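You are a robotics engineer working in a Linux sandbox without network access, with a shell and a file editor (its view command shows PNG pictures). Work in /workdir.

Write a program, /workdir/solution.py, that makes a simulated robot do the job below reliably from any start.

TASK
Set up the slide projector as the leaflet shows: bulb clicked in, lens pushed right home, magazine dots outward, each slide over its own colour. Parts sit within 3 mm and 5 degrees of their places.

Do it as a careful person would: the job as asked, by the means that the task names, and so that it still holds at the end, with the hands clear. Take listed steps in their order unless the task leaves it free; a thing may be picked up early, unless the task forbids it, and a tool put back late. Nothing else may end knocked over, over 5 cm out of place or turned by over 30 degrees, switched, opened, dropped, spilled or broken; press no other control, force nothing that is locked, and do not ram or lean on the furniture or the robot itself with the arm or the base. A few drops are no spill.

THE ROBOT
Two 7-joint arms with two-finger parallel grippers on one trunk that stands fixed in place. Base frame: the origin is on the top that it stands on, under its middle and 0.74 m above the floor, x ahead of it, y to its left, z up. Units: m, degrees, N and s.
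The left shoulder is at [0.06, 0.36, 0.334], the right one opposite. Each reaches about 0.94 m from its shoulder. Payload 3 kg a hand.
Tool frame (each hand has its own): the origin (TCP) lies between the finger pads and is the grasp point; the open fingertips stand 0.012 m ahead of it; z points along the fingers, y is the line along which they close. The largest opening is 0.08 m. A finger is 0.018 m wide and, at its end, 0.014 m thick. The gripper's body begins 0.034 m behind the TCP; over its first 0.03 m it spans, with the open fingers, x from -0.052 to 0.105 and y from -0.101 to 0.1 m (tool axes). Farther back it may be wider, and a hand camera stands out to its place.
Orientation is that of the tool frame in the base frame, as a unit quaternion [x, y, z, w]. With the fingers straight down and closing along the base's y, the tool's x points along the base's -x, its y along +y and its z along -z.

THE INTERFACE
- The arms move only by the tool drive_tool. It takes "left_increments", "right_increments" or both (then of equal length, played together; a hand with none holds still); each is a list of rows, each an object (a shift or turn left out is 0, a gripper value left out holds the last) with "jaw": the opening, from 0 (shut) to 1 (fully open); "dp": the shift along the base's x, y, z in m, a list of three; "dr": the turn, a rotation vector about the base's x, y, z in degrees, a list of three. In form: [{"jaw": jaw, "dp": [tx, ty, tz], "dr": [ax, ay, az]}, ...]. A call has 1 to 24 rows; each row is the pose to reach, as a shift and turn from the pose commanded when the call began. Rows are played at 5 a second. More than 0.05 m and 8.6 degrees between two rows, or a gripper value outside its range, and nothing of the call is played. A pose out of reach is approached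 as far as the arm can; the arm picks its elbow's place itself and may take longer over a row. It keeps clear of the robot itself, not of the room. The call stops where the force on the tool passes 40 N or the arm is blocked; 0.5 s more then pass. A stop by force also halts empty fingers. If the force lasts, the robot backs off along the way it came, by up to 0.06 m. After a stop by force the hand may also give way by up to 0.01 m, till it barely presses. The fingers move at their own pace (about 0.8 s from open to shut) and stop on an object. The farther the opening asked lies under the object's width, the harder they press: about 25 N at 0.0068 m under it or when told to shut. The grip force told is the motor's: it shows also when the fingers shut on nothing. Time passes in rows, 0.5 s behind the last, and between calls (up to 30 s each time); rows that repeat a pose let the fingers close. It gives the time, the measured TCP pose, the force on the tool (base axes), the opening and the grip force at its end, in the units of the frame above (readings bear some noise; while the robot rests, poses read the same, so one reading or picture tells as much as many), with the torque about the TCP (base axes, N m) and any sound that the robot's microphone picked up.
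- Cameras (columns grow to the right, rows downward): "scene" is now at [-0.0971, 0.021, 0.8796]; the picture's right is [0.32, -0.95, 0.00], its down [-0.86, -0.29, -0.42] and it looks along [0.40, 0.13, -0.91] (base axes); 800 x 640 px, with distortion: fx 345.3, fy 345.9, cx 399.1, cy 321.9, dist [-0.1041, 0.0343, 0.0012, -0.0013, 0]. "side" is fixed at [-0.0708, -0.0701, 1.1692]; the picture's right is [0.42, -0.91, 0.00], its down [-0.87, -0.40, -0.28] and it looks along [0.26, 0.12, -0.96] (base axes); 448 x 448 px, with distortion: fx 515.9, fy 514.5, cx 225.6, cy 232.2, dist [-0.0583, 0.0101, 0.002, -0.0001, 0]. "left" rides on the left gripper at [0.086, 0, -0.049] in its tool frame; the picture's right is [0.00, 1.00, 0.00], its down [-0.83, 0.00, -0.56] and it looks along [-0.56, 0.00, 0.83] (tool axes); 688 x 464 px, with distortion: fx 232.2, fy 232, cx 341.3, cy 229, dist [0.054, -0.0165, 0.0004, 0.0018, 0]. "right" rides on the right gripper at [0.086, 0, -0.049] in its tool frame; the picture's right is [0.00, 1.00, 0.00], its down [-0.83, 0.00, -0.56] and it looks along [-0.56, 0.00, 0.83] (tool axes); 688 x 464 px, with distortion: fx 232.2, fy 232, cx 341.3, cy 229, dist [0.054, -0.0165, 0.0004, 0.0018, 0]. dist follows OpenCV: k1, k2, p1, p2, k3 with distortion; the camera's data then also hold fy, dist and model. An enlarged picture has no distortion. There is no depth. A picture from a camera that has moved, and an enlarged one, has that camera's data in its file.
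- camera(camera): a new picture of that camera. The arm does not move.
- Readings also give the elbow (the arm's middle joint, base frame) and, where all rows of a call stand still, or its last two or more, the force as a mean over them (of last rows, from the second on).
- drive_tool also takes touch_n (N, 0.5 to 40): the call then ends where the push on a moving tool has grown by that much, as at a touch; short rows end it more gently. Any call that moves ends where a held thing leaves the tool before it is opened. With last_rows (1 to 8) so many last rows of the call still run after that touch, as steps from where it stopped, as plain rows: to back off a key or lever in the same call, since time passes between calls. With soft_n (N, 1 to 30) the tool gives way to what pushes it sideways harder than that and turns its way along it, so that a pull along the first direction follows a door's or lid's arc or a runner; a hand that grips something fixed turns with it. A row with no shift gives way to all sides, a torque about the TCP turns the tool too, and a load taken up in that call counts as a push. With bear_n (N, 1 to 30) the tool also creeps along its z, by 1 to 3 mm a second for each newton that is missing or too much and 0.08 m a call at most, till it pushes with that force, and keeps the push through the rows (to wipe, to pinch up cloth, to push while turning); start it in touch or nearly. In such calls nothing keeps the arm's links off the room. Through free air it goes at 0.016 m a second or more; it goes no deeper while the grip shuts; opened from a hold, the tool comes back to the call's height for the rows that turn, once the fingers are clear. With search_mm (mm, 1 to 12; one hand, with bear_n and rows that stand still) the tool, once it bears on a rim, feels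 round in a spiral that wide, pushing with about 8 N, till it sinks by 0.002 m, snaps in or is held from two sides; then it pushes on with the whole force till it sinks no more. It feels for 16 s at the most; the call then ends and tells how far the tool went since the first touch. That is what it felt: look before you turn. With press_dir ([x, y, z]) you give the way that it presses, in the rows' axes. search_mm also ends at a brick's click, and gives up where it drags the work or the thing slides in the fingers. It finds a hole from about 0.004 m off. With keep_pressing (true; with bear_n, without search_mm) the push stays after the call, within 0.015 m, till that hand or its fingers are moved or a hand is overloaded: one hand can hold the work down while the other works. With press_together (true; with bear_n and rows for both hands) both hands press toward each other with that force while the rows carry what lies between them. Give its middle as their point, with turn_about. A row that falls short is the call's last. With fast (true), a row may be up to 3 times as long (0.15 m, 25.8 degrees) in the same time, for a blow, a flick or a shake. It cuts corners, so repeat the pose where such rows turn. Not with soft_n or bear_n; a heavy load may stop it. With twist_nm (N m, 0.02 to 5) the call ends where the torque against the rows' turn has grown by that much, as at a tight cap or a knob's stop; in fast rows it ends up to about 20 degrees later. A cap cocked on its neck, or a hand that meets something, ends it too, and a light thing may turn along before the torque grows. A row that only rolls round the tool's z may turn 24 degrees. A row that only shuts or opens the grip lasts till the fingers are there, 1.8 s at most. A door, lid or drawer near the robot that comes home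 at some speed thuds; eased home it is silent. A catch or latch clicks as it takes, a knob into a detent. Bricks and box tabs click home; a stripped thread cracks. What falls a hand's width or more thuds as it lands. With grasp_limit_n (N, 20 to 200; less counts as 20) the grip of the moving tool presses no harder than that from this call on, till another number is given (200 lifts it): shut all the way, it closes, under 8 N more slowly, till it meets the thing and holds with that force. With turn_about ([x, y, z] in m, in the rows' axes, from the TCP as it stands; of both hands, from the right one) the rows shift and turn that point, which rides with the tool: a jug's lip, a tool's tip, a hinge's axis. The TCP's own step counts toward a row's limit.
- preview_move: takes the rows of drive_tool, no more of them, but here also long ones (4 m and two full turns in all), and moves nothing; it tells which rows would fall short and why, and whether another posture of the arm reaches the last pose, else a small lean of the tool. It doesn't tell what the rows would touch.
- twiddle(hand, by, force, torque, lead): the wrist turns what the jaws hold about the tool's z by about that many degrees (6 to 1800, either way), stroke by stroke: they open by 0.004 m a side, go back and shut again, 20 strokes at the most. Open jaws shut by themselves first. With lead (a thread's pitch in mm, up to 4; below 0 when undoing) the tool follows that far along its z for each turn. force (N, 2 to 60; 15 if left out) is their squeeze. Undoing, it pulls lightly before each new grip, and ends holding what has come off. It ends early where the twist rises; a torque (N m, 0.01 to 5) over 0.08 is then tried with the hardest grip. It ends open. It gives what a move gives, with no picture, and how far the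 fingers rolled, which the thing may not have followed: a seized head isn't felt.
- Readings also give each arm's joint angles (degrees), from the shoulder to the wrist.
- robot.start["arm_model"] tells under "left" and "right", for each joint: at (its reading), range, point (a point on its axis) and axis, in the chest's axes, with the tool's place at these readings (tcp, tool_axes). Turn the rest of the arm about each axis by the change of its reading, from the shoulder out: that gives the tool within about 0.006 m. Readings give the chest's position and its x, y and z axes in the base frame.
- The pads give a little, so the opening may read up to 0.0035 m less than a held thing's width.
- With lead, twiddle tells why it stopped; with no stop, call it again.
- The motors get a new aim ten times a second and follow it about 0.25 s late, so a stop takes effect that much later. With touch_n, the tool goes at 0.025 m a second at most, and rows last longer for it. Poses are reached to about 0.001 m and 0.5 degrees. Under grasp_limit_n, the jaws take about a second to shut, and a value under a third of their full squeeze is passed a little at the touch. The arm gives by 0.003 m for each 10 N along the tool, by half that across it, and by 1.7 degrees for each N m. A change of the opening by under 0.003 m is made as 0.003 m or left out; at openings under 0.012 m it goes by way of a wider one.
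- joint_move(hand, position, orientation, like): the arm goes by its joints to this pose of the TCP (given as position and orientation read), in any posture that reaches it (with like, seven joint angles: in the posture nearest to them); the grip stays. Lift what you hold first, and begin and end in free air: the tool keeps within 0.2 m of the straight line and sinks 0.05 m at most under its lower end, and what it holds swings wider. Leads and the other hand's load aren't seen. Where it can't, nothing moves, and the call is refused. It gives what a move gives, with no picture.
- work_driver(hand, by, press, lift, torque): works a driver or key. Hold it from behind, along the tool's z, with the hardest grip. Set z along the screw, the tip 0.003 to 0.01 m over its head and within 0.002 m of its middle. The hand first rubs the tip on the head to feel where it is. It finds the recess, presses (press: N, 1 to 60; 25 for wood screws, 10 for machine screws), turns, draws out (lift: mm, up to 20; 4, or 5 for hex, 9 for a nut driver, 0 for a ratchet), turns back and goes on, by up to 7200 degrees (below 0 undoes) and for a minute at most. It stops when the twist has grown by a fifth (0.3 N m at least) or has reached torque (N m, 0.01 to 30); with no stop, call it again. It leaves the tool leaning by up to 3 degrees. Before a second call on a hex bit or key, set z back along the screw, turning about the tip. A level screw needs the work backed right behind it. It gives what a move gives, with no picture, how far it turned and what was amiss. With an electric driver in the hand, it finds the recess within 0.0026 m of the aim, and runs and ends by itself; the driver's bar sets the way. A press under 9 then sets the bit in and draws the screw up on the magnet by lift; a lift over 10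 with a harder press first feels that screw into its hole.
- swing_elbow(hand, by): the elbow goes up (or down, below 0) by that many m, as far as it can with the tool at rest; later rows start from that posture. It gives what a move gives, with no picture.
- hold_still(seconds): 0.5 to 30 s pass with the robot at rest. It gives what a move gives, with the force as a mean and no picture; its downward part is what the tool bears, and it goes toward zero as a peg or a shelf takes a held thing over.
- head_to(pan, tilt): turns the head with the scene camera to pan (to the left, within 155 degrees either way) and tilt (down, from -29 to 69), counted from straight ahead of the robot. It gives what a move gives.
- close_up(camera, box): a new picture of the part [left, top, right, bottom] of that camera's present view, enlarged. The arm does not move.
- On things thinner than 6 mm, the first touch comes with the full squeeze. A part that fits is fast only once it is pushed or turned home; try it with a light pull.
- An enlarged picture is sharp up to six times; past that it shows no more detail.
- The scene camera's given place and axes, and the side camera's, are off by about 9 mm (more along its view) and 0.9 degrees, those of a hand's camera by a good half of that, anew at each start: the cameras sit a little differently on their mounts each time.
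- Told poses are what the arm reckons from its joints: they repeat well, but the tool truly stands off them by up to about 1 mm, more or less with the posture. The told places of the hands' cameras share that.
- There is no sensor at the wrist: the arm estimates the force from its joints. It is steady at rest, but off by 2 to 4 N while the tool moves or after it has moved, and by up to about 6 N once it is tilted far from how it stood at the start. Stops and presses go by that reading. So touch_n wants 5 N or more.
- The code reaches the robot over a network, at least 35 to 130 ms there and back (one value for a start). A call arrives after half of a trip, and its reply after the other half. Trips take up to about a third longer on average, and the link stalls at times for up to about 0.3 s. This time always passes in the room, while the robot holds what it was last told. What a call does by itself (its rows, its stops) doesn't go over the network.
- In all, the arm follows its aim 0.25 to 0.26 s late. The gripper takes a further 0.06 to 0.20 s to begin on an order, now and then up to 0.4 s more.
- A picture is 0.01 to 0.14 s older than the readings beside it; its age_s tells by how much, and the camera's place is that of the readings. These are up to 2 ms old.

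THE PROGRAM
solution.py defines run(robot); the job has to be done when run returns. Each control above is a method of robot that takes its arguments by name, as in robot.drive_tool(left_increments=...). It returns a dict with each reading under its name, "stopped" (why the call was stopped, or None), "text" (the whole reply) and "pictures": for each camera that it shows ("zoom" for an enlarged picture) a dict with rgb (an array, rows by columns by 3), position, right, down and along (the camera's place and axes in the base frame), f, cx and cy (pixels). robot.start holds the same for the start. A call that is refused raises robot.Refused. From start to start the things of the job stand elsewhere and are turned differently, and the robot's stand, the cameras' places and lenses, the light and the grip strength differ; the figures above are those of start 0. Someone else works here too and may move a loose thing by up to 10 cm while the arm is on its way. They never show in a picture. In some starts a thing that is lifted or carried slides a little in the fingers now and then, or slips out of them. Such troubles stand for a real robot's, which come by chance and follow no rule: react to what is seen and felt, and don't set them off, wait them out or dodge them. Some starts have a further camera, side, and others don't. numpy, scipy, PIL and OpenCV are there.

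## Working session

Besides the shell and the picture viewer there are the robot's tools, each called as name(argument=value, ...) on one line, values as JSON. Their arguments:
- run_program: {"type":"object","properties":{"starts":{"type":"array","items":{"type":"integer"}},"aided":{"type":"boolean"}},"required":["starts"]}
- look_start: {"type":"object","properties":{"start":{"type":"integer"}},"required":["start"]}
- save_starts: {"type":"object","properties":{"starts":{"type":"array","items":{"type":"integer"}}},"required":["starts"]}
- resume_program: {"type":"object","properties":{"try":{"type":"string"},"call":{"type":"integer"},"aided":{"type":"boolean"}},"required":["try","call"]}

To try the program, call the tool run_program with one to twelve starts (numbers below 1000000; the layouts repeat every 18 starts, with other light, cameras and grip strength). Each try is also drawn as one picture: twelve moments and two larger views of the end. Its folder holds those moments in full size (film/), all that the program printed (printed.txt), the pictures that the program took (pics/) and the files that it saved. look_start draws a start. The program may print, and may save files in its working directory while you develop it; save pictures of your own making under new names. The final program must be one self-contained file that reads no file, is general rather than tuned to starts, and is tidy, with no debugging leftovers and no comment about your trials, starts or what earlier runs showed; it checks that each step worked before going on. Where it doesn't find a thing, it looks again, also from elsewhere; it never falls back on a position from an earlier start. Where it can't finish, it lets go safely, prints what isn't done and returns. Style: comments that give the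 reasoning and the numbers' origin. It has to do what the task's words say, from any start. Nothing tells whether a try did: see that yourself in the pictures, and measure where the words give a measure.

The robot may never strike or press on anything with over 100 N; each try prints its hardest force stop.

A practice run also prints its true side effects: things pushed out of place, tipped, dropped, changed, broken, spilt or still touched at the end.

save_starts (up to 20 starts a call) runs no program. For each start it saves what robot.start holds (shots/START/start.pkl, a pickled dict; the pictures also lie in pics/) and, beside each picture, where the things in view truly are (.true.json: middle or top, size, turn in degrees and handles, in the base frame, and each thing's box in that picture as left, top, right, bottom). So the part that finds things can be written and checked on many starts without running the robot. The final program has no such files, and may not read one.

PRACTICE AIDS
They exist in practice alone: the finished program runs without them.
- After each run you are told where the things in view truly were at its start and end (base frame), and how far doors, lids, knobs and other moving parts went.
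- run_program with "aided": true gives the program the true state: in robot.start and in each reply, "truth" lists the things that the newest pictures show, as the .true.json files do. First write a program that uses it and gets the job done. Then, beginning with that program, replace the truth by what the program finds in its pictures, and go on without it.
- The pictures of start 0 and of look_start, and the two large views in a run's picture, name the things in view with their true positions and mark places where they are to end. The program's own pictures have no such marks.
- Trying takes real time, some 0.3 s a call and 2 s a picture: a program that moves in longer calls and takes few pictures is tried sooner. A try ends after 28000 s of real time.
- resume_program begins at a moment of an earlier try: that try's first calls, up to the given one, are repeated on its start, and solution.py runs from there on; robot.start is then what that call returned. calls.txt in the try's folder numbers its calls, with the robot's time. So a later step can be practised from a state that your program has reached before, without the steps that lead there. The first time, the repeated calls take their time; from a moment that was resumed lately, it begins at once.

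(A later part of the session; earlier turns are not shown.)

```bash
cd /workdir && cat src/scout.py
```

```text
# ---------------------------------------------------------------- getting about, and keeping track of the things
Sighting = namedtuple("Sighting", "T found share")  # a fitted pose, the share of its edges found, the share in view
SIDES = np.array([Z] + [apply(turn("z", heading) @ turn("y", tilt), Z) for tilt in (25, 45, 62) for heading in range(0, 360, 36)])
COLUMNS = [part for foot in FOOT.values() for part in placed(pose(foot), [box(-60, 60, -60, 60, 0, 400)])]
# How far off a pose found by colours may be, and how far to seek edges: big things are placed less well by
# them, the lens may lie on its cradle or half off it, and what has fallen may lean on anything.
ROUGH = {"leaflet": ([0.015, 0.015, 0.006, 0.3, 0.3, 3], 0.03), "projector": ([0.006, 0.006, 0.001, 0.2, 0.2, 3], 0.014),
         "lens": ([0.006, 0.006, 0.004, 5, 5, 6], 0.01), "level": ([0.004, 0.004, 0.001, 0.5, 0.5, 6], 0.006),
         "fallen": ([0.005, 0.005, 0.01, 10, 10, 8], 0.01), "toppled": ([0.012, 0.012, 0.002, 2, 2, 10], 0.02)}
DECKS = (0.05, 0.078, 0.128)  # what falls on the projector may land on its base, the magazine or the cover


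def moved_solids(T, solids):
    return [np.column_stack([n, planes[:, 3] - n @ T[:3, 3]]) for planes in solids for n in [planes[:, :3] @ T[:3, :3].T]]


def facing(shot, T):
    """From -1 to 1, how squarely a picture shows the front of a plate at T."""
    return unit(shot.eye - T[:3, 3]) @ T[:3, 0]


def shows(part, sighting, rough=False):
    """Whether a fit is a true one. Chance does more with few edges; far off, fewer of the true ones are found."""
    least = max(part.least - 0.1, 0.33) if rough else part.least
    return sighting.share > 0.15 and sighting.found > least + 0.15 * (1 - sighting.share)


def evidence(shot, part, sighting):
    """How much speaks for a fit: the edges that it finds, less one and a half times those that it misses."""
    return max(sighting.found - 0.6, 0) * sighting.share * part.shape.seen_from(apply(inv(sighting.T), shot.eye))[-1].sum()


def worth(colours, look, sighting):
    """How well a fit suits a picture in its edges and in the colours of this shape."""
    match = colours.match(look, sighting.T[None])[0]
    return (match > 0.2) * (match * sighting.found) ** 2 * min(sighting.share, 0.75)


def worth_whole(colours, part, look, sighting):
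    """The same among stances. A plate has to account for all of its colour thereabouts; else more edges tell more."""
    if isinstance(part, Plate):
        return worth(colours, look, sighting) * colours.explained(look.key[0], corners(placed(sighting.T, part.boxes))) ** 2
    return worth(colours, look, sighting) * part.shape.seen_from(apply(inv(sighting.T), colours.shot.eye))[-1].mean()


class Scout(Planner):
    def __init__(self, rig):
        super().__init__(rig)
        self.misses = 0  # the looks in a row that were in vain

    def room_gap(self, hand, T):
        """How far the hand and its load would be from the things, with the tool at T."""
        return self.space(hand).tool_gaps(T[None], self.hull(hand))[0, 0]

    def edge_out(self, hand):
        """Feel the way out of a tight place, along the straight line that keeps clearest."""
        space, exits = self.space(hand), []
        for way in BALL:
            line = np.array([shift(*way * length) @ self.rig.tool(hand) for length in np.arange(0.005, 0.12, 0.005)])
            lack = np.maximum(0.015 - space.tool_gaps(line, self.hull(hand)).min(0), 0)
            if not lack.all():
                exits.append((np.square(lack[:np.argmin(lack)]).sum(), line[np.argmin(lack)]))
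        for _, T in sorted(exits, key=lambda entry: entry[0])[:3]:
            if self.rig.can_reach(hand, [T]):
                return self.rig.glide(hand, [T], 0.005, touch_n=TOUCH)

    def travel(self, hand, goal):
        rig = self.rig
        if self.room_gap(hand, rig.tool(hand)) < 0.002:  # from there, a route can't tell going out from going through
            self.edge_out(hand)
        way = self.space(hand, (), rig.angles(OTHER[hand])).route(rig.angles(hand), goal, self.hull(hand))
        if way is None:
            raise Setback(f"the {hand} arm finds no way")
        for corner in way:
            rig.swing(hand, corner)

    def park(self, hand):
        if np.abs(self.rig.angles(hand) - PARK).max() > 15:
            self.travel(hand, PARK)

    def park_both(self):
        """One arm may have to make way for the other."""
        try:
            self.park("left")
        except Setback:
            self.park("right")
            self.park("left")
        self.park("right")

    def visit(self, hand, visit, opening=None):
        """Go to where a visit begins. It counts as a failure until it has been seen through."""
        rig = self.rig
        self.failures.append((hand, visit.poses[-1]))
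        if opening and opening < rig.width(hand):
            rig.jaws(hand, opening)
        self.travel(hand, visit.angles)
        if opening and opening > rig.width(hand) + 0.002:
            rig.jaws(hand, opening)
        if len(visit.poses) > 1 and not rig.can_reach(hand, visit.poses[1:]):
            raise Hitch(f"the {hand} arm would come too near the robot")

    def screens(self, here, part=None, within=0.3):
        """The solids of the other things about this point, which may hide a part there."""
        solids = [solid for other in self.known() if other is not part for T in [self.where(other)]
                  if np.linalg.norm(T[:3, 3] - here) < within for solid in moved_solids(T, other.shape.solids)]
        return solids + box_solids([self.racks[part]] if part in self.racks and part.level and part.holder is None else [])

    def measure(self, shot, part, spread, reach, axes=None, blur=0.00025, seeds=range(6)):
        """Fit a part to a picture. The search goes by chance and may end on the wrong edges, so the best try counts."""
        T = part.levelled(part.T) if part.level and part.holder is None else self.where(part)
        screens = self.screens(T[:3, 3], part)
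        return max((Sighting(*fit(part.shape, T, [shot], spread, reach, screens, axes, blur, seed)) for seed in seeds),
                   key=lambda sighting: sighting.found)

    def climb(self, shot, part, starts, spread, reach, blur, value, rounds, axes=None):
        """The fit of most value from several starts; the better ones are tried again and again from near by."""
        rng, before = np.random.default_rng(0), part.T

        def fitted(T):
            self.note(part, T, part.holder)
            sighting = self.measure(shot, part, spread, reach, axes, blur, rng.integers(1000, size=1))
            return value(sighting), sighting

        def jolted(T):
            about = pose(T[:3, 3]) if axes is None else axes
            return about @ twist(rng.normal(size=6) * np.append(spread[:3], np.radians(spread[3:]))) @ inv(about) @ T

        chains = [fitted(T) for T in starts]
        for _ in range(rounds):
            chains.sort(key=lambda chain: -chain[0])
            chains = [max(chain, fitted(jolted(chain[1].T)), key=lambda chain: chain[0])
                      for chain in chains[:len(chains) // 2 + 2] if chain[0] >= 0.25 * chains[0][0]]
        part.T = before
        return max(chains, key=lambda chain: chain[0], default=(0.0, Sighting(None, 0.0, 0.0)))

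    def picture(self, camera, part, margin=0.0):
        self.rig.rest()
        return self.rig.shot(camera, corners([(T, half + margin) for T, half in placed(self.where(part), part.boxes)]))

    def view(self, points, normal, distance, part=None):
        """Bring an empty hand to where its camera has a free view of these points, which face along the normal.

        The other arm makes way, unless it holds the part that is looked at.
        """
        target = points.mean(0)
        holder = part.holder if part and part.holder in OTHER else None
        holding = placed(self.rig.tool(holder), self.hull(holder)) if holder else []
        screens = self.screens(target, part, 0.5) + box_solids(COLUMNS + holding[:len(HAND_BOXES)])
        slant = np.abs(SIDES @ self.where(part)[:3, 0]) if isinstance(part, Plate) else 1  # edge-on, a plate shows too little
        cameras = []
        for side in SIDES[(SIDES @ normal > 0.25) & (slant > 0.35)]:
            eye, right = target + distance * side, unit(np.cross(side, [0.01, 1, 0]))
            # After looks that were in vain, other sides get their chance.
            cost = 15 * hidden(points, eye, screens).mean() + 3 * (1 - side @ normal) + CHANCE.uniform(0, min(self.misses / 2, 2))
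            camera = pose(eye, np.column_stack([right, np.cross(right, side), -side]))
            cameras += [(cost, camera @ turn("z", roll)) for roll in range(0, 360, 45)]
        cameras = sorted(cameras, key=lambda entry: entry[0])[:140]
        hull = [(T, half + 0.015) for T, half in hand_boxes(0.08)]
        best = NOWHERE
        for hand in OTHER:
            if not self.load(hand):
                ways = [(cost, [camera @ inv(self.rig.mount[hand])], hand) for cost, camera in cameras]
                space = Space(hand, self.boxes() + [(T, half + 0.01) for T, half in holding],
                              self.rig.angles(holder) if holder else PARK, self.hull(OTHER[hand]))
                best = min(best, self.best_visit(space, ways, hull, best.cost), key=lambda visit: visit.cost)
        if best.poses is None:
            raise Setback("no hand gets a view")
        if not holder:
            self.park(OTHER[best.choice])
        self.visit(best.choice, best, 0.08)
        self.failures.pop()
        return best.choice

    def refine(self, hand, part):
        """Measure a thing with this hand's camera. Gives whether it is about where it was thought to be."""
        spread = ([0.001, 0.001, 0.001, 1.5, 1.5, 1.5] if part.holder and part.fast else
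                  [0.006, 0.006, 0.0007, 0.3, 0.3, 4] if part.level else
                  [0.002, 0.002, 0.002, 2, 2, 2] if part.sure else [0.005, 0.005, 0.006, 5, 5, 5])
        shot = self.picture(hand, part, 0.012)
        sighting = self.measure(shot, part, spread, 0.012)

        def near(starts, spread, reach, rounds):
            return self.climb(shot, part, starts, spread, reach, 0.00025, lambda sighting: sighting.found, rounds)[1]

        if sighting.share and sighting.found < part.least + 0.15:
            # So wide a search may end on the wrong one of two edges that lie close together.
            closer = near([sighting.T] * 4, np.divide(spread, 3), 0.004, 4)
            sighting = closer if closer.found > sighting.found + 0.1 else sighting
        if part.holder is None and not part.level:
            twins = [near([sighting.T @ twin] * 3, [0.002, 0.002, 0.002, 2, 2, 2], 0.005, 0) for twin in part.twins]
            sighting = max([sighting, *twins], key=lambda sighting: evidence(shot, part, sighting))
            # A picture tells depth and tilt least well. What seems to lie nearly flat on the table does so.
            for flat in [part.levelled(sighting.T, index) for index in range(1, len(part.stances))]:
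                if np.all(np.less(apart(flat, sighting.T), (0.006, 6))):
                    held = near([flat] * 3, [0.003, 0.003, 0.0001, 0.1, 0.1, 2], 0.005, 2)
                    sighting = held if held.found > sighting.found - 0.1 else sighting
        good = shows(part, sighting) and not (isinstance(part, Plate) and self.mistaken(Colours(shot), part, sighting.T))
        if good:
            self.note(part, sighting.T, part.holder)
            part.sure = True
        self.misses = 0 if good else self.misses + 1
        return good

    def mistaken(self, colours, plate, T):
        """Whether the plate that shows at T is clearly another one; their edges are alike."""
        match = {other: colours.match(other.shape, T[None])[0] for other in self.steps
                 if isinstance(other, Plate) and other.home is plate.home}
        return max(match.values()) > max(2 * match[plate], 0.2)

    def find(self, hand, part):
        """Measure a thing that this hand looks at. If it isn't there, look round: it may have been moved."""
        # A fallen plate may be turned any way, which its colours tell better than its edges.
        fallen = isinstance(part, Plate) and part.holder is None and not (part.level or part.sure)
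        if not fallen and self.refine(hand, part):
            return
        before = self.where(part)
        place, last = before[:3, 3], before if part.sure or part.level or part.last is None else part.last
        for reach in (0.035, 0.13) if fallen else (0.13,):
            part.last, part.holder, part.T, part.sure = before, None, None, False
            colours = Colours(self.rig.shot(hand, place + SIGNS * [reach + 0.02, reach + 0.02, 0.03]))
            if self.recognise(part, colours, np.clip([place[:2] - reach, place[:2] + reach], *self.area)):
                if part.name.endswith("slide") and not part.level:
                    self.find_top(colours.shot, part)
                if self.refine(hand, part):
                    return
        part.last = last  # a guess that didn't hold tells nothing of where it may be
        part.decoys.append(place)
        raise Setback(f"the {part.name} isn't where it was")

    def inspect(self, part):
        """Measure a thing with a hand that is free: from above, and a plate toward its face."""
        T = self.where(part)
        points = corners(placed(T, part.boxes))
        face = T[:3, 0] * (1 if T[2, 0] > 0 else -1) * isinstance(part, Plate)
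        hand = self.view(points[points[:, 2] >= np.median(points[:, 2])] + 0.002 * Z, unit(Z + face),
                         0.17 + np.ptp(points, axis=0).max() / 2, part)
        self.find(hand, part)

    def find_top(self, shot, slide):
        """A slide's picture is wider than high, with a sun in its upper half. A fallen slide is to stand like the others."""
        y, z = np.meshgrid(*[np.arange(-21.75, 22, 0.5)] * 2)
        T = self.where(slide)
        points = apply(T, np.dstack([np.full_like(y, 1.5 * np.sign(facing(shot, T))), y, z]) / 1000)
        if abs(facing(shot, T)) < 0.2 or shot.sees(points.reshape(-1, 3), self.screens(T[:3, 3], slide)).mean() < 0.85:
            return
        face = shot.sample(shot.channels, shot.project(points))
        unlike = np.linalg.norm(face - np.median(face[np.maximum(abs(y), abs(z)) > 19], 0), axis=-1)
        # Of the four strips at this distance from the middle, those above and below the picture show the mount's colour.
        strips = [unlike[(abs(way * a - np.mean(WINDOW)) < 1.5) & (abs(b) < 9)].mean()
                  for a, b in ((y, z), (z, y)) for way in (1, -1)]
        if np.argmin(strips) < 2:
            slide.T, y, z = slide.T @ turn("x", 90), z, -y
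        window = (abs(y) < WINDOW[0] - 1) & (abs(z) < WINDOW[1] - 1)
        # The sun, 4 mm across, is the one spot that is brighter and warmer than all that lies round it.
        light = ndimage.gaussian_filter(face @ [1, 0.5, 0], 1)
        ring = abs(np.hypot(*np.mgrid[-7:8, -7:8]) - 6.5) < 0.5
        spot = light - ndimage.maximum_filter(np.where(window, light, light.min()), footprint=ring)
        if z[window][np.argmax(spot[window])] < 0:
            slide.T = slide.T @ turn("x", 180)

    def places(self, stances, area):
        """Each stance with the area in which to seek it, on the table and on top of the projector."""
        places, projector = [(stance, area) for stance in stances], self.kit["projector"]
        if projector.T is not None:
            deck = corners(placed(projector.T, projector.boxes))[:, :2]
            places += [(shift(z=level) @ stance, (np.maximum(deck.min(0), area[0]), np.minimum(deck.max(0), area[1])))
                       for stance in stances for level in DECKS]
        return places

    def mates(self, part):
        """Slides, and glasses, stand face to face in their racks: the poses of those that share this one's rack."""
        return [other.T for other in self.known() if isinstance(part, Plate) and isinstance(other, Plate)
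                and other.holder is None and other.level and other.home is part.home]

    def seek_standing(self, part, colours, area):
        """The best fit in a thing's usual stance, or None if it is no true one."""
        mates = self.mates(part)

        def in_row(sighting):
            return any((np.abs(apply(inv(T), sighting.T[:3, 3])) < [0.16, 0.012, 0.01]).all() for T in mates)

        self.blot_out(colours, self.known())
        guesses = colours.candidates(part.shape, part.stances[0], area)
        for mate in mates:
            beside = np.array([mate @ mm(k * part.pitch) for k in (-1, 1)])
            guesses += zip(colours.match(part.shape, beside), beside)
        part.level = part.name != "lens"
        value, best = self.climb(colours.shot, part, part.likeliest(guesses, 6), *ROUGH.get(part.name, ROUGH["level"]), 0.0006,
                                 lambda sighting: worth(colours, part.shape, sighting) * (3 if in_row(sighting) else 1), 5)
        # Standing in line with its mates makes up for faint edges, such as those of the condenser, which mirrors the wood.
        good = value > 0 and best.share > (0.15 if part.name in ("projector", "lamp block") else 0.6) and shows(
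            part, best._replace(found=best.found + 0.06 * in_row(best)), rough=True)
        return best if good else None

    def seek_fallen(self, part, colours, area, look):
        """The best fit in any stance, on top of another thing too, by the colours of this shape: (worth, sighting)."""
        shot, plate, (boxes, halves) = colours.shot, isinstance(part, Plate), stacked(part.boxes)
        # It has to rest on something, and can't lie beside the table, in it, or right through a plate.
        table = [box(-1000, 1000, -1000, 1000, -100, 0)]
        plates = [other for other in self.known() if isinstance(other, Plate)]
        ground = stacked(table + self.boxes())
        thin = stacked(table + [placed(self.where(other), other.boxes)[0] for other in plates])

        def value(sighting):
            merit, front = worth_whole(colours, part, look, sighting), abs(facing(shot, sighting.T))
            if plate and front < 0.15:
                return 0.0  # any two lines would pass for a plate that is seen edge-on
            if self.inset(sighting.T[:3, 3]) < -0.02:
                return 0.0
            if plate and front > 0.6 and not self.mistaken(colours, part, sighting.T):
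                # From the front, its edges suffice.
                merit = max(merit, (sighting.found * min(sighting.share / 0.8, 1) - 0.55) / 2)
            there, doubt = (sighting.T @ boxes)[None], 0.005 + 0.015 * apart(shot.pose, sighting.T)[0] ** 2  # of the depth
            return merit * (box_gap(there, halves, *ground)[0] < doubt + 0.002 and box_gap(there, halves, *thin)[0] > -doubt)

        alike = ("leaflet",) if look is part.shape else ("leaflet", "projector")  # these share its colours
        self.blot_out(colours, plates + [other for other in self.known() if other.name in alike])
        guesses = part.likeliest([guess for place in self.places(part.stances + part.leans, area)
                                  for guess in colours.candidates(look, *place)], 16)
        flat = []
        if plate:
            guesses += [part.last @ turn("x", swing) for swing in (0, 20, -20, 45)]
            flat = part.likeliest([guess for place in self.places(part.stances[1:], area)
                                   for guess in colours.outlines(look, *place)], 4)
        if part.name.endswith("slide"):
            guesses += [T @ turn("x", 90) for T in guesses]  # the colours don't tell which way its window lies
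        if part.home in self.known():
            guesses += [self.where(part.home) @ part.seat @ jam for jam in part.jams]
        part.level, rough = False, ROUGH["fallen" if look is part.shape else "toppled"]
        return max(self.climb(shot, part, flat, *ROUGH["level"], 0.0005, value, 2),
                   self.climb(shot, part, flat * 2 + guesses, *rough, 0.0005, value, 12), key=lambda chain: chain[0])

    def recognise(self, part, colours, area):
        """Whether a missing thing shows in a picture; it gets the pose in which it shows best."""
        best, level = self.seek_standing(part, colours, area), part.name != "lens"
        # What has been seen before may have fallen since. So many poses need a closer fit.
        bar = 1.3 * worth_whole(colours, part, part.shape, best) if best else 0
        for look in part.looks if part.home and part.last is not None else ():
            value, other = self.seek_fallen(part, colours, area, look)
            if value > bar and shows(part, other) and other.share > 0.4:
                bar, best, level = value, other, False
        if best:
            self.settle(part, best.T, level)
        return best is not None

    def blot_out(self, colours, parts):
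        colours.uncover()
        for part in parts:
            colours.cover(placed(self.where(part), part.boxes), 0.008 if part.name == "leaflet" else 0.002)

    def search(self, shot):
        """Look in a picture for the things that are missing."""
        colours = Colours(shot)
        if self.table is None:
            self.area = colours.table()
            self.table = ((GRID[..., :2] > self.area[0]) & (GRID[..., :2] < self.area[1])).all(-1)
            self.walls = room_boxes(*self.area)
        for part in self.kit.values():
            if part.T is None:
                self.recognise(part, colours, self.area)
        # Where bare wood shows from near enough, nothing is likely to lie.
        self.blot_out(colours, self.known())
        points = GRID.reshape(-1, 3)
        clear = shot.sees(points) & (np.linalg.norm(points - shot.eye, axis=1) < shot.f / 600)
        plain = shot.sample(cv2.blur(np.float32(colours.plain()), (21, 21)), shot.project(GRID)) * clear.reshape(self.table.shape)
        self.doubt *= np.where(plain > 0.7, 0.1, 1)
        return plain > 0.99

    def settle(self, part, T, level):
        """Note where a thing was found. Of the poses that look alike, keep that nearest to how it stood before."""
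        part.level = level and part.grip is None  # what has been dropped may only seem to stand as usual
        if isinstance(part, Plate) and part.level:
            self.racks[part] = placed(shift(z=-T[2, 3]) @ T, [box(-23, 23, -30, 30, 0, 20)])[0]
        before = turn("z", -90) if part.last is None else part.last
        part.T = min((T @ same for same in part.alike), key=lambda T: apart(T, before)[1])

    def lose(self, part):
        part.last, part.holder, part.T, part.sure = self.where(part), None, None, False

    def confirm(self, shot, part):
        """See from the head whether a thing is still there. What a hand has measured is truer, so that is kept."""
        spread, reach = ROUGH["leaflet" if part.name == "leaflet" else "level"]
        sighting = self.measure(shot, part, spread, reach, blur=0.0006, seeds=range(3))
        distance, angle = apart(sighting.T, self.where(part))
        if sighting.share < (0.15 if part.name == "projector" else 0.55) or (
                shows(part, sighting, rough=True) and distance < reach + 0.002 and angle < 8):
            return
        if part.holder is None:
            self.lose(part)
        else:
            part.sure = False

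    def survey(self):
        """See where all the things are: from the head, and then with the hands where it can't see."""
        self.park_both()
        shot = self.rig.overview()
        for part in self.kit.values():
            if part in self.known() and part.holder not in OTHER:
                self.confirm(shot, part)
        self.doubt[:] = 1
        self.unseen = []
        plain = self.search(shot)
        roomy = ndimage.distance_transform_edt(plain & self.table) * CELL >= 0.06
        self.bare = GRID[roomy & ndimage.binary_erosion(self.table, iterations=5)][:, :2]
        for count in range(12):
            # The lamp block is only in the way, and may stay unfound.
            missing = [part for part in self.kit.values() if part.T is None and (count < 2 or part.name != "lamp block")]
            if not missing:
                return
            self.look_out(missing[0])
        for part in missing:
            part.decoys = []
        if any(part.T is None for part in missing):
            raise Setback(f"the {missing[0].name} isn't to be seen")

    def look_out(self, part):
        """Take a hand's camera to where this thing most likely is.

        That is where no bare wood was seen, and near where it was, near its mates, or else near the projector.
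        """
        def near(T, width):
            return np.exp(-(np.linalg.norm(GRID[..., :2] - T[:2, 3], axis=-1) / width) ** 2)

        frames, halves = stacked(self.boxes() + FRAME_BOXES + COLUMNS)
        taken = ball_box_gap((GRID + [0, 0, 0.014]).reshape(-1, 1, 3), np.zeros(1), frames[None], halves) < 0.005
        projector = self.kit["projector"].T
        likely = 0.02 * near(shift(0.25) if projector is None else projector, 0.4) + sum(near(T, 0.06) for T in self.mates(part))
        if part.last is not None:
            likely = likely / 3 + near(part.last, 0.13)
        weight = self.doubt * self.table * likely * np.where(taken.reshape(likely.shape), 0.3 * (part.last is not None), 1)
        centre = GRID[np.unravel_index(np.argmax(ndimage.gaussian_filter(weight, 2.5)), weight.shape)]
        about = np.linalg.norm(GRID - centre, axis=-1) < 0.11
        points = GRID[about & (weight >= 0.3 * weight[about].max())] + [0, 0, 0.03]
        self.doubt[about] *= 0.3
        # Keep above whatever hasn't been found.
        tallest = max(corners(other.boxes)[:, 2].max() + 0.03 for other in self.kit.values() if other.T is None)
        self.unseen = [box(0, 900, -800, 800, 0, tallest * 1000)]
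        try:
            hand = self.view(points, Z, 0.2 + tallest)
            shot = self.rig.shot(hand, points.mean(0) + SIGNS * [1, 1, 0] * max(0.13, 1.2 * tallest))
        except Setback:
            return
        finally:
            self.unseen = []
        self.search(shot)
        self.misses = self.misses + 1 if part.T is None else 0
```

```bash
cd /workdir && cat src/parts.py src/kit.py
```

```text
# ---------------------------------------------------------------- the parts
# All sizes are in mm. They were measured by fitting these edge models to enlarged pictures.
X, Y, Z = np.eye(3)
O = np.zeros(3)
DARK, COOL = (-1, 0, 0), (0, -1, 0)  # tones, against the wood


def fingers_shape(width):
    """The fingers' clearest lines as the hand's own camera sees them, in the tool frame."""
    s = Shape(0.7)
    for side in (1, -1):
        for a, b in (((9, 9.3, -5), (9, 9.3, 7)), ((9, 14.26, -5), (9, 14.15, 7)), ((9, 1.5, 9.5), (9, 12.5, 9.5)),
                     ((-9, 1.5, -5.4), (-9, 6.5, -5.4)), ((8, 7.96, -6), (-8, 7.96, -6)),
                     ((9.2, 16.08, -7), (9.2, 24.5, -20)), ((9.2, 8.58, -7), (9.2, 15.4, -18)),
                     ((-9.2, 8.6, -7), (-9.2, 14.5, -18))):
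            s.line(*((np.array([a, b]) + Y * width * 500) * [1, side, 1]), X, X)
    return s


def feet_shape():
    """The outline of the arms' foot plates on the table, as the head's camera sees it."""
    outline = [(72, 0), (69, 20), (60.5, 37.5), (48, 52.5), (34.5, 62.5), (24, 69.5), (15, 83), (9, 90), (3, 94), (-5, 94),
               (-135, 68), (-146, 51), (-152, 33), (-154.5, 15), (-154.5, -15), (-152, -33), (-146, -51), (-135, -70)]
    s = Shape(3.0)
    for foot in FOOT.values():
        points = [foot * 1000 + [x, -y * np.sign(foot[1]), 0] for x, y in outline]
            s.line(a, b, Z, Z)
    return s


AXIS_Y, AXIS_Z = 42, 84  # the projector's optical axis, in its frame: x toward the lens, z up from the table
SOCKET_X, CONDENSER_X, FILTER_X, TRAY_Y = -93, -54, -18, -54
PITCH = 22  # of the magazine's slots and dots
WINDOW = (17.3, 11.5)  # half the width and height of a slide's picture


def projector_shape():
    s = Shape()
    s.block(-125, 125, -95, 95, -10, 50, 6)
    s.block(-113, 3, AXIS_Y - 36, AXIS_Y + 36, 47, 58.2, 2.5)
    s.block(-113, 3, AXIS_Y - 36, AXIS_Y + 36, 50, 51, outline=True)
    socket = np.array([SOCKET_X, AXIS_Y, 0])
    s.drum(socket, "z", 13, 58, 70, hides=False)
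    s.drum(socket, "z", 13, 58, 66.5, rims=(False, False), flanks=False)
    s.ring(socket, "z", 8.2, 70, (0, 1), (-1, 1))
    for side in (1, -1):
        for x, half in ((CONDENSER_X, 8.4), (FILTER_X, 5.9)):
            back = [(30.5, 58), (30.5, 83.8), (28.6, 83.8), (26.4, 80.4), (26.4, 58)]
            s.bar([(AXIS_Y + side * y, z) for y, z in back], x - half, x + half, "yzx")
            for way in (1, -1):
                cheek = [(0, 58), (0, 83.8), (0.8, 83.8), (3, 80.4), (3, 58)]
                s.bar([(x + way * (half - d), z) for d, z in cheek], AXIS_Y + side * 20.2, AXIS_Y + side * 26.4, "xzy")
        wall = [(0, 50), (0, 59), (2.2, 59), (4.1, 56.6), (4.1, 50)]
        s.bar([(side * (64 - d), z) for d, z in wall], TRAY_Y - 34.2, TRAY_Y + 34.2, "xzy")
        s.bar([(TRAY_Y + side * (34.2 - d), z) for d, z in wall], -60, 60, "yzx", ends=False)
    s.block(14, 36, AXIS_Y - 34, AXIS_Y + 34, 45, 118, 3)
    s.block(13.7, 15, AXIS_Y - 17, AXIS_Y + 17, 72, 96)
    barrel = np.array([0, AXIS_Y, AXIS_Z])
    s.drum(barrel, "x", 24.5, 36, 78, rims=(False, True), hides=False)
    s.drum(barrel, "x", 24.5, 36, 73.5, rims=(False, False), flanks=False)
    s.ring(barrel, "x", 20.5, 78, (0, 1), (-1, 1))
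    s.ring(barrel, "x", 18.5, 76, (-1, 1), (-1, 0))
    # Only what shows whether or not the parts are in.
    s.paint("enamel", 75, 117, -87, 5, 50, 50)
    s.paint("enamel", -117, -75, -87, -5, 50, 50)
    s.paint("enamel", 10, 117, 87, 87, 50, 50)
    for way in (1, -1):
        s.paint("not enamel", way * 150, way * 150, -80, 0, 25, 25)
        s.paint("not enamel", 10, 110, way * 120, way * 120, 25, 25)
    return s


PROJECTOR_BOXES = ([box(-125, 125, -95, 95, 0, 50), box(-113, 3, 6, 78, 50, 58), box(-106, -80, 29, 55, 58, 70),
                    box(14, 36, 8, 76, 50, 118), box(36, 78, 17.5, 66.5, 50, 100), box(36, 78, 26, 58, 100, 108.5),
                    box(-64, 64, -88.2, -84, 50, 59), box(-64, 64, -24, -19.8, 50, 59),
                    box(-64, -60, -84, -24, 50, 59), box(60, 64, -84, -24, 50, 59)]
                   + [box(x - half, x + half, AXIS_Y + side * 20, AXIS_Y + side * 30.5, 58, 84)
                      for x, half in ((CONDENSER_X, 8.4), (FILTER_X, 5.9)) for side in (1, -1)])


def bulb_shape():
    """Along z: base, flange, glass, cap."""
    s = Shape(1.0)
    s.drum(O, "z", 7.8, -27.6, -17.6, rims=(True, False))
    s.ring(O, "z", 6.9, -28.5, (0, -1), (1, -1))
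    s.drum(O, "z", 12.2, -17.6, -12.6)
    s.drum(O, "z", 13.9, -8, 20, rims=(False, False), tone=COOL)
    s.ring(O, "z", 13.9, 18.2, (1, 0), (1, 0))
    s.ring(O, "z", 7, 20, (1, 0), (0, 1), 6.8, tone=np.add(COOL, DARK))
    s.paint("brass", -3, 3, -3, 3, -25, -18)
    s.paint("black", -4, 4, -4, 4, 24, 24)
    s.paint("glass", -7, 7, -7, 7, -2, 10)
    return s


def lens_shape():
    """Along z: the tube, then the ribbed ring with the glass in its end."""
    s = Shape(1.5)
    s.drum(O, "z", 18, -34.5, 4)
    s.ring(O, "z", 16.5, -36, (0, -1), (1, -1))
    s.drum(O, "z", 22.8, 4, 34.8)
    s.ring(O, "z", 17.8, 35.8, (0, 1), (0, 1))
    s.paint("black", -13, 13, -13, 13, 14, 28)
    s.paint("steel", -8, 8, -8, 8, -28, -12)
    for way in (1, -1):
        s.paint("not black", 0, 0, way * 42, way * 42, 10, 30)
        s.paint("not steel", 0, 0, way * 35, way * 35, -30, -10)
    return s


def plate_shape(colour, thickness, side, rounding, glass=0.0):
    """A square frame, x across it."""
    s = Shape(1.0)
    s.paint(colour, 0, 0, -22, 22, side / 2 - 1.5, side / 2 - 1.5)
    s.paint("not " + colour, 0, 0, -22, 22, side / 2 + 8, side / 2 + 8)
    for way in (1, -1):
        s.paint(colour, 0, 0, way * (side / 2 - 2), way * (side / 2 - 2), 20 if colour == "grey" else 4, 20)
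        s.paint("not " + colour, way * (thickness / 2 + 5), way * (thickness / 2 + 5), -18, 18, side / 2 + 3, side / 2 + 3)
    s.block(-thickness / 2, thickness / 2, -side / 2, side / 2, -side / 2, side / 2, rounding)
    # Seen edge-on, only its corners tell where it lies in its plane, so they get many points.
    for y, z in SIGNS[:4, 1:]:
        corner = (y * Y + z * Z) * (side / 2 - 0.3 * rounding)
        s.edge(corner + np.linspace(-1, 1, 12)[:, None] * (thickness / 2 - rounding) * X, X, y * Y, z * Z)
    for way in (1, -1):
        if glass:
            s.ring(O, "x", glass, way * thickness / 2, (0, way), (0, way))
        else:
            window = [(way * thickness / 2, y * WINDOW[0], z * WINDOW[1])
                      for y, z in ((1, 1), (1, -1), (-1, -1), (-1, 1), (1, 1))]
            for a, b in zip(window, window[1:]):
                s.line(a, b, way * X, way * X, printed=True)
    return s


def cover_shape():
    s = Shape()
    s.block(-62, 62, -40, 40, 0, 78)
    s.block(-25, 25, -7, 7, 73, 96, 2.5)
    for way in (1, -1):  # the inner rim of its open side
        s.line((-59, way * 37, 0), (59, way * 37, 0), -Z, -Z)
        s.line((way * 59, -37, 0), (way * 59, 37, 0), -Z, -Z)
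    s.paint("black", -18, 18, -3, 3, 91, 91)
    for way in (1, -1):
        s.paint("enamel", way * 42, way * 56, -34, 34, 78, 78)
        s.paint("enamel", -56, 56, way * 34, way * 34, 78, 78)
    return s


def hood_shape():
    """The colours of a cover that has toppled: its handle may be hidden, and its shaded inside may show."""
    s = Shape()
    s.paint("lining", -54, 54, -32, 32, 8, 70)
    for way in (1, -1):
        s.paint("not lining", way * 88, way * 88, -20, 20, 39, 39)
        s.paint("not lining", -40, 40, way * 70, way * 70, 39, 39)
        s.paint("not lining", -40, 40, 0, 0, 39 + way * 70, 39 + way * 70)
    return s


def magazine_shape():
    """The dots are on its -y side."""
    s = Shape()
    for k in range(-2, 4):
        back, front = max((k - 1) * PITCH + 2, -59), min(k * PITCH - 2, 59)
        top = ([(back, 26), (back + 2, 28)] if k > -2 else [(back, 28)]) + (
            [(front - 2, 28), (front, 26)] if k < 3 else [(front, 28)])
        s.bar([(back, 2 * (k > -2))] + top + [(front, 2 * (k < 3))], -26.2, 26.2, "xzy", ends=False)
    s.block(-59, 59, -29, 29, 0, 4, edges=False)
    for side in (1, -1):
        s.bar([(side * y, z) for y, z in ((29, 0), (29, 28), (27.6, 28), (26.2, 26.2), (26.2, 2))], -59, 59, "yzx")
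    s.paint("black", -54, 54, -24, 24, 26, 26)
    for way in (1, -1):
        s.paint("not black", -54, 54, way * 45, way * 45, 14, 14)
        s.paint("not black", way * 75, way * 75, -24, 24, 14, 14)
    return s


def block_shape():
    """The wooden block with a hole for the bulb."""
    s = Shape(2.0)
    s.block(-30, 30, -30, 30, 0, 19)
    s.ring(O, "z", 8.5, 19, (0, 1), (0, 1))
    s.paint("hole", -3, 3, -3, 3, 19, 19)
    for way in (1, -1):
        s.paint("pine", way * 24, way * 24, -24, 24, 19, 19)
        s.paint("pine", -12, 12, way * 24, way * 24, 19, 19)
    return s


def leaflet_shape():
    """A card folded to a roof, the printed side toward -y."""
    s = Shape(6.0)
    s.bar([(-96.5, 0), (52, 265), (96.5, 0)], -210, 210, "yzx")
    for z in (10, 50, 90):
        y = -96.5 + z * 148.5 / 265
        s.paint("white", -195, 195, y, y, z, z)
        s.paint("not wood", -195, 195, y, y, z, z)
    # The wall behind may be as pale as the card, so only the table serves to tell where it ends.
    s.paint("wood", -195, 195, -115, -115, 0, 0)
    s.paint("not white", -195, 195, -125, -115, 0, 0)
    s.paint("wood", -230, -230, -90, -70, 0, 0)
    s.paint("wood", 230, 230, -90, -70, 0, 0)
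    return s


# ---------------------------------------------------------------- how each part is held and where it goes
Grip = namedtuple("Grip", "T width cost")  # the tool in the part's frame, and the part's width there
PAD = 0.003  # the pads' middle lies this far ahead of the TCP, and 9 mm behind the fingertips
HAND_EYE = np.array([0.086, 0, -0.049])  # where a hand's camera rides
HALF_TURN = turn("z", 180)
ROUND_ABOUT = [turn("z", angle) for angle in range(0, 360, 12)]
COLOURS = ("red", "white", "blue", "yellow", "green")  # as the leaflet has them, from the projector's back
STEEP = (0, 10, -10, 20, -20, 29, -29, 40, -40, 52, -52)  # the camera meets the table at 30, the rear block at 53


def mm(x=0.0, y=0.0, z=0.0):
    return shift(x / 1000, y / 1000, z / 1000)


def grips(at, closing, approach, width, leans=(0,), cost=0.0, pad=(0, 0)):
    """Grips on this point of a part, either way round, leaning about the closing line.

    The point lies in the pads' middle, or else so many mm off it along the tool's x and z.
    """
    return [Grip(pose(np.array(at) / 1000, np.column_stack([np.cross(y, approach), y, approach]))
                 @ turn("y", lean) @ mm(-pad[0], 0, -pad[1]) @ shift(z=-PAD), width / 1000, cost + (lean / 40) ** 2)
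            for y in (closing, -closing) for lean in leans]


class Part:
    """A thing on the table, with the stances in which it may rest there, the usual one first.

    `least` is the share of its edges that a picture must show: true fits find more, and false ones less.
    `rolls` lists the turns that leave a round part as it was, `alike` those that the edges don't tell.
    `grips` serve to put a part in, `spare` ones only to get it out of a tight place.
    `seat` is its place in the frame of its `home`, and `entry` gives the offsets (mm) by which it gets there.
    `landings` are the poses, relative to the seat, in which it may be let go, each with a cost, and `play` is how
    far (m) the fingers open for that. It may be let go if it stops short by no more than `slack` (m).
    """

    def __init__(self, name, shape, boxes, least=0.5, stances=(SAME,), grips=(), spare=(), rolls=(SAME,),
                 alike=(SAME,), home=None, seat=None, entry=(), landings=None, play=0.008, slack=0.003):
        self.name, self.shape, self.boxes, self.least = name, shape, boxes, least
        self.stances, self.rolls, self.alike = list(stances), rolls, alike
        self.leans = []  # further stances, for a fallen part
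        self.looks = [shape]  # the colours by which a fallen part is sought
        self.jams = [SAME]  # poses, relative to the seat, in which it may stick
        self.twins = []  # turns that leave its outline nearly as it was
        self.grips, self.spare = self.usable(grips), self.usable(spare)
        self.home, self.seat, self.entry, self.play, self.slack = home, seat, entry, play, slack
        self.landings = landings or [(0.0, roll) for roll in rolls]
        self.holder = None  # the hand that holds it, or its home once it is put in
        self.T = None  # its pose, relative to the holder if it has one
        self.grip = None  # by which a hand holds it
        self.level = True  # whether it is known to stand in its usual stance
        self.sure = False  # whether a hand's camera has measured it where it stands
        self.fast = False  # whether it was pushed home
        self.alarms = 0  # how often it has seemed to slip in the present grip
        self.last = None  # where it was last known to be
        self.decoys = []  # places where it seemed to be, but wasn't

    def seats_with(self, grip):
        return any(grip is other for other in self.grips)

    def rests_with(self, grip):
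        """Whether this grip can leave it on the table in its usual stance. If not, it goes from hand to hand."""
        return len(self.rolls) > 1 or grip.T[2, 2] < -0.5

    def edge_on(self):
        return False

    def likeliest(self, guesses, most):
        """The best poses of these (match, pose), but for those where it has been sought in vain twice."""
        return [T for match, T in sorted(guesses, key=lambda guess: -guess[0])
                if match > 0.2 and sum(np.linalg.norm(T[:3, 3] - place) < 0.015 for place in self.decoys) < 2][:most]

    def levelled(self, T, index=0):
        """The pose nearest to T in which it rests in one of its stances."""
        stance = max((self.stances[index] @ same for same in (*self.alike, *self.rolls)), key=lambda S: S[2, :3] @ T[2, :3])
        return shift(*T[:2, 3]) @ turn("z", yaw_of(T @ inv(stance))) @ stance

    def blindness(self, hold):
        """From 0 to 1, how nearly the hand's camera sees only a round part's thick end, which doesn't tell how it leans."""
        off_axis = np.degrees(np.arccos(unit(apply(hold, HAND_EYE))[2]))
        return max(1 - off_axis / 22, 0) * (len(self.rolls) > 1)

    def usable(self, grips):
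        """Those grips in which the hand's body stays clear of it. They cost more if its camera then sees little."""
        boxes, halves = stacked(HAND_BOXES)
        return [grip._replace(cost=grip.cost + 2.5 * self.blindness(grip.T)) for grip in grips
                if box_gap((grip.T @ boxes)[None], halves, *stacked(self.boxes))[0] > 0.003]

    def seated(self, landing):
        """Its pose in its home after this landing; the seat keeps the way round and takes out the lean."""
        return self.seat @ turn("z", round(yaw_of(landing)))


class Plate(Part):
    """A slide or glass. It goes in the way round that it stands in its rack, unless that is hard.

    `glass` is the radius of its glass, if it has one; `by_faces` and `by_edges` are the costs of those grips.
    """

    def __init__(self, name, colour, size, rounding, glass, by_faces, by_edges, **seating):
        thickness, side, self.pitch = size  # the pitch is that of the slots in its rack
        top, leans = side / 2 - 6, (0, 15, -15, 30, -30)  # the fingers' shanks then stay above its neighbours
        holds = grips((0, 0, top), X, -Z, thickness, leans, by_faces) + grips((0, 0, top - 4), Y, -Z, side, leans, by_edges)
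        holds += grips((0, 0, -top), X, Z, thickness, (0,), by_faces + 2)
        spare = []
        for way in (1, -1):
            for slant in np.radians((-12, 0, 12, 24, 36, 48, 60, 72)):
                approach = -np.cos(slant) * Z - np.sin(slant) * way * Y
                holds += grips((0, way * top, top), X, approach, thickness, (0,), by_faces + 2)
            # If it lies flat, the fingertips take its edges just clear of the table.
            for closing, off, lean in itertools.product((Y, Z), (0, 14, -14), (0, 20, -20)):
                spare += grips(way * (1 - thickness / 2) * X + off * np.cross(X, closing), closing, -way * X, side, (lean,),
                               6 + abs(off) / 7 + abs(lean) / 5, (-9 * np.sign(lean), 9))
        # In its rack it stands 4 mm above the table.
        stances = [mm(z=side / 2 + 4), mm(z=thickness / 2) @ turn("y", 90)]
        boxes = [box(-thickness / 2, thickness / 2, -side / 2, side / 2, -side / 2, side / 2)]
        alike = [flip @ turn("x", angle) for flip in (SAME, HALF_TURN) for angle in range(0, 360, 90 if glass else 180)]
        super().__init__(name, plate_shape(colour, thickness, side, rounding, glass), boxes, 0.5, stances, holds, spare,
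                         alike=alike, landings=[(0.0, SAME), (6.0, HALF_TURN)], play=0.005, slack=0.004, **seating)
        self.leans = [mm(z=side / 2 * np.cos(np.radians(lean)) + 4) @ turn("y", lean) for lean in (30, 60)]
        self.leans += [mm(z=side / 2 + 11) @ turn("x", swing) for swing in (20, 45)]  # dropped back askew into its rack
        self.jams += [mm(z=10) @ turn("x", swing) for swing in (20, -20, 45, -45, 70, -70)]

    def seats_with(self, grip):
        return True

    def rests_with(self, grip):
        return False

    def edge_on(self):
        """Whether a hand holds it by its faces."""
        return self.holder in OTHER and abs(self.T[1, 0]) > 0.9


def make_bulb(projector):
    """It lies on the table and has to stand in the socket, so the fingers come from its top or across its glass."""
    holds = (grips((0, 0, 14), Y, -Z, 28) + grips((2, 0, 5), Y, -X, 28, (0, 12, -12, 25, -25, 45, -45), 1)
             + grips((4, 0, 12), Y, -X, 28, (52, -52), 2))
    spare = [grip for z, width, cost in ((16, 28, 3), (-5, 28, 3), (-17, 25, 5))
             for grip in grips((3, 0, z), Y, -X, width, STEEP, cost)]
    spare += [grip for x in (0, 5, -5) for grip in grips(O, Z, -X, 57, (0,), 3, (x, 5))]  # by its two ends
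    return Part("bulb", bulb_shape(), [box(-14, 14, -14, 14, -17.6, 28.5), box(-8, 8, -8, 8, -28.5, -17.6)], 0.42,
                [mm(z=14) @ turn("y", -90), mm(z=36.6)], holds, spare, rolls=ROUND_ABOUT,
                home=projector, seat=mm(SOCKET_X, AXIS_Y, 87.3), entry=[(0, 0, 45), (0, 0, 16)])


def make_cover(projector):
    """It is held by its handle, or by a wall if it has toppled. Both its ends have the port for the light."""
    holds = (grips((0, 0, 89), Y, -Z, 14) + grips((0, 0, 92), Y, -Z, 14, (15, -15, 30, -30), 0.5)
             + grips((0, 0, 89), X, -Z, 50, (0,), 1.5))
    spare = grips((0, 0, 92), X, -Z, 50, (15, -15, 30, -30), 3)
    for way in (1, -1):
        spare += grips((0, way * 38.5, 7), Y, Z, 3, (0, 25, -25), 5)
        spare += grips((way * 60.5, 0, 7), X, Z, 3, (0, 25, -25, 45, -45), 6)
        spare += grips((0, way * 2, 90), X, unit((0, -2 * way, -1)), 50, (0,), 4)
    cover = Part("cover", cover_shape(), [box(-62, 62, -40, 40, 0, 78), box(-25, 25, -7, 7, 78, 96)], 0.5,
                 [SAME, mm(z=40) @ turn("x", 90), mm(z=62) @ turn("y", 90)], holds, spare, alike=(SAME, HALF_TURN),
                 home=projector, seat=mm(-55, AXIS_Y, 50), entry=[(0, 0, 90), (0, 0, 74)],
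                 landings=[(0.0, SAME), (0.0, HALF_TURN)])
    cover.leans = [mm(z=87.5) @ turn("x", 151)]  # upside down, it tips over on its handle
    cover.looks.append(hood_shape())
    cover.twins = [mm(z=39) @ turn("x", angle) @ mm(z=-39) for angle in (90, 180, 270)]
    return cover


def make_lens(projector):
    """It is held by its thick end, since the 40 mm of the thin one go into the barrel."""
    lens = Part("lens", lens_shape(), [box(-18, 18, -18, 18, -36, 4), box(-23, 23, -23, 23, 4, 36)], 0.46,
                [mm(z=23) @ turn("y", -90)], grips((2, 0, 21), Y, -X, 46, (0, 15, -15, 30, -30, 45, -45)),
                grips((2, 0, -15), Y, -X, 36, STEEP, 3) + grips((2, 0, 0), Z, -X, 72, (0,), 4), rolls=ROUND_ABOUT,
                home=projector, seat=mm(74, AXIS_Y, AXIS_Z) @ turn("y", 90), entry=[(48, 0, 45), (48, 0, 0), (44, 0, 0)])
    lens.leans = [mm(z=36), mm(z=36) @ turn("x", 180)]
    return lens


def make_magazine(projector):
    """The cover stands in the way of the hand's body, so the magazine lands on its outer edge, leaning outward."""
    holds = grips((33, 0, 24), Y, -Z, 58, (0, 10, -10)) + grips((-25, 0, 22), Y, -Z, 58, (0, 25, -25), 3)
    spare = [grip for x in (0, 30, -30) for grip in grips((x, 0, 20), Y, -Z, 58, (0, 20, -20, 40, -40), 3)]
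    spare += [grip._replace(T=turn("x", lean) @ mm(0, 24 * np.sin(np.radians(lean))) @ grip.T)
              for lean in (8, -8) for x in (33, -33) for grip in grips((x, 0, 24), Y, -Z, 58, (0,), 6)]
    for x in (22, -22):  # if it lies upside down or on a side
        spare += grips((x, 0, 8), Y, Z, 58, (0, 20, -20), 6)
        spare += grips((x, 19, 14), Z, -Y, 28, (0, 20, -20), 6) + grips((x, -19, 14), Z, Y, 28, (0, 20, -20), 6)
    magazine = Part("magazine", magazine_shape(), [box(-59, 59, -29, 29, 0, 28)], 0.4,
                    [SAME, mm(z=28) @ turn("x", 180), mm(z=29) @ turn("x", 90), mm(z=59) @ turn("y", 90)], holds, spare,
                    alike=(SAME, HALF_TURN), home=projector, seat=mm(0, TRAY_Y, 50), entry=[(0, 0, 60), (0, 0, 15)],
                    landings=[(lean / 8, mm(0, -28.6) @ turn("x", lean) @ mm(0, 29)) for lean in (7, 9, 11)], play=0.009)
    magazine.jams += [mm(0, way * 7, 5.5) @ turn("x", way * 11) for way in (1, -1)]  # with one side on the tray's rim
    return magazine


def make_kit():
    """All the things by name, the easiest to tell first, and the parts in the leaflet's order."""
    projector = Part("projector", projector_shape(), PROJECTOR_BOXES, 0.33)
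    bulb, cover, lens, magazine = (make(projector) for make in (make_bulb, make_cover, make_lens, make_magazine))
    condenser, heat_filter = (
        Plate(name, colour, (thickness, 52, 44), rounding=0.8, glass=20, by_faces=2, by_edges=0,
              home=projector, seat=mm(x, AXIS_Y, AXIS_Z), entry=[(0, 0, 68), (0, 0, 31)])
        for name, colour, thickness, x in (("condenser", "grey", 10, CONDENSER_X), ("heat filter", "jade", 5, FILTER_X)))
    red, white, blue, yellow, green = slides = [
        Plate(colour + " slide", colour, (3, 50, 36), rounding=1, glass=0, by_faces=0, by_edges=6,
              home=magazine, seat=mm(PITCH * (k - 2), 0, 29), entry=[(0, 0, 70), (0, 0, 29)])
        for k, colour in enumerate(COLOURS)]
    slope = np.degrees(np.arctan2(265, 148.5))
    leaflet = Part("leaflet", leaflet_shape(), placed(mm(0, -96.5) @ turn("x", slope), [box(-210, 210, 0, 304, -25, 3)])
                   + [box(-210, 210, -40, 100, 0, 95), box(-210, 210, 10, 100, 0, 190), box(-210, 210, 45, 100, 0, 268)])
    block = Part("lamp block", block_shape(), [box(-30, 30, -30, 30, 0, 19)])
    things = [leaflet, projector, cover, magazine, lens, red, blue, yellow, green, heat_filter, white, condenser, bulb, block]
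    return {part.name: part for part in things}, [bulb, condenser, heat_filter, cover, lens, magazine, *slides]
```

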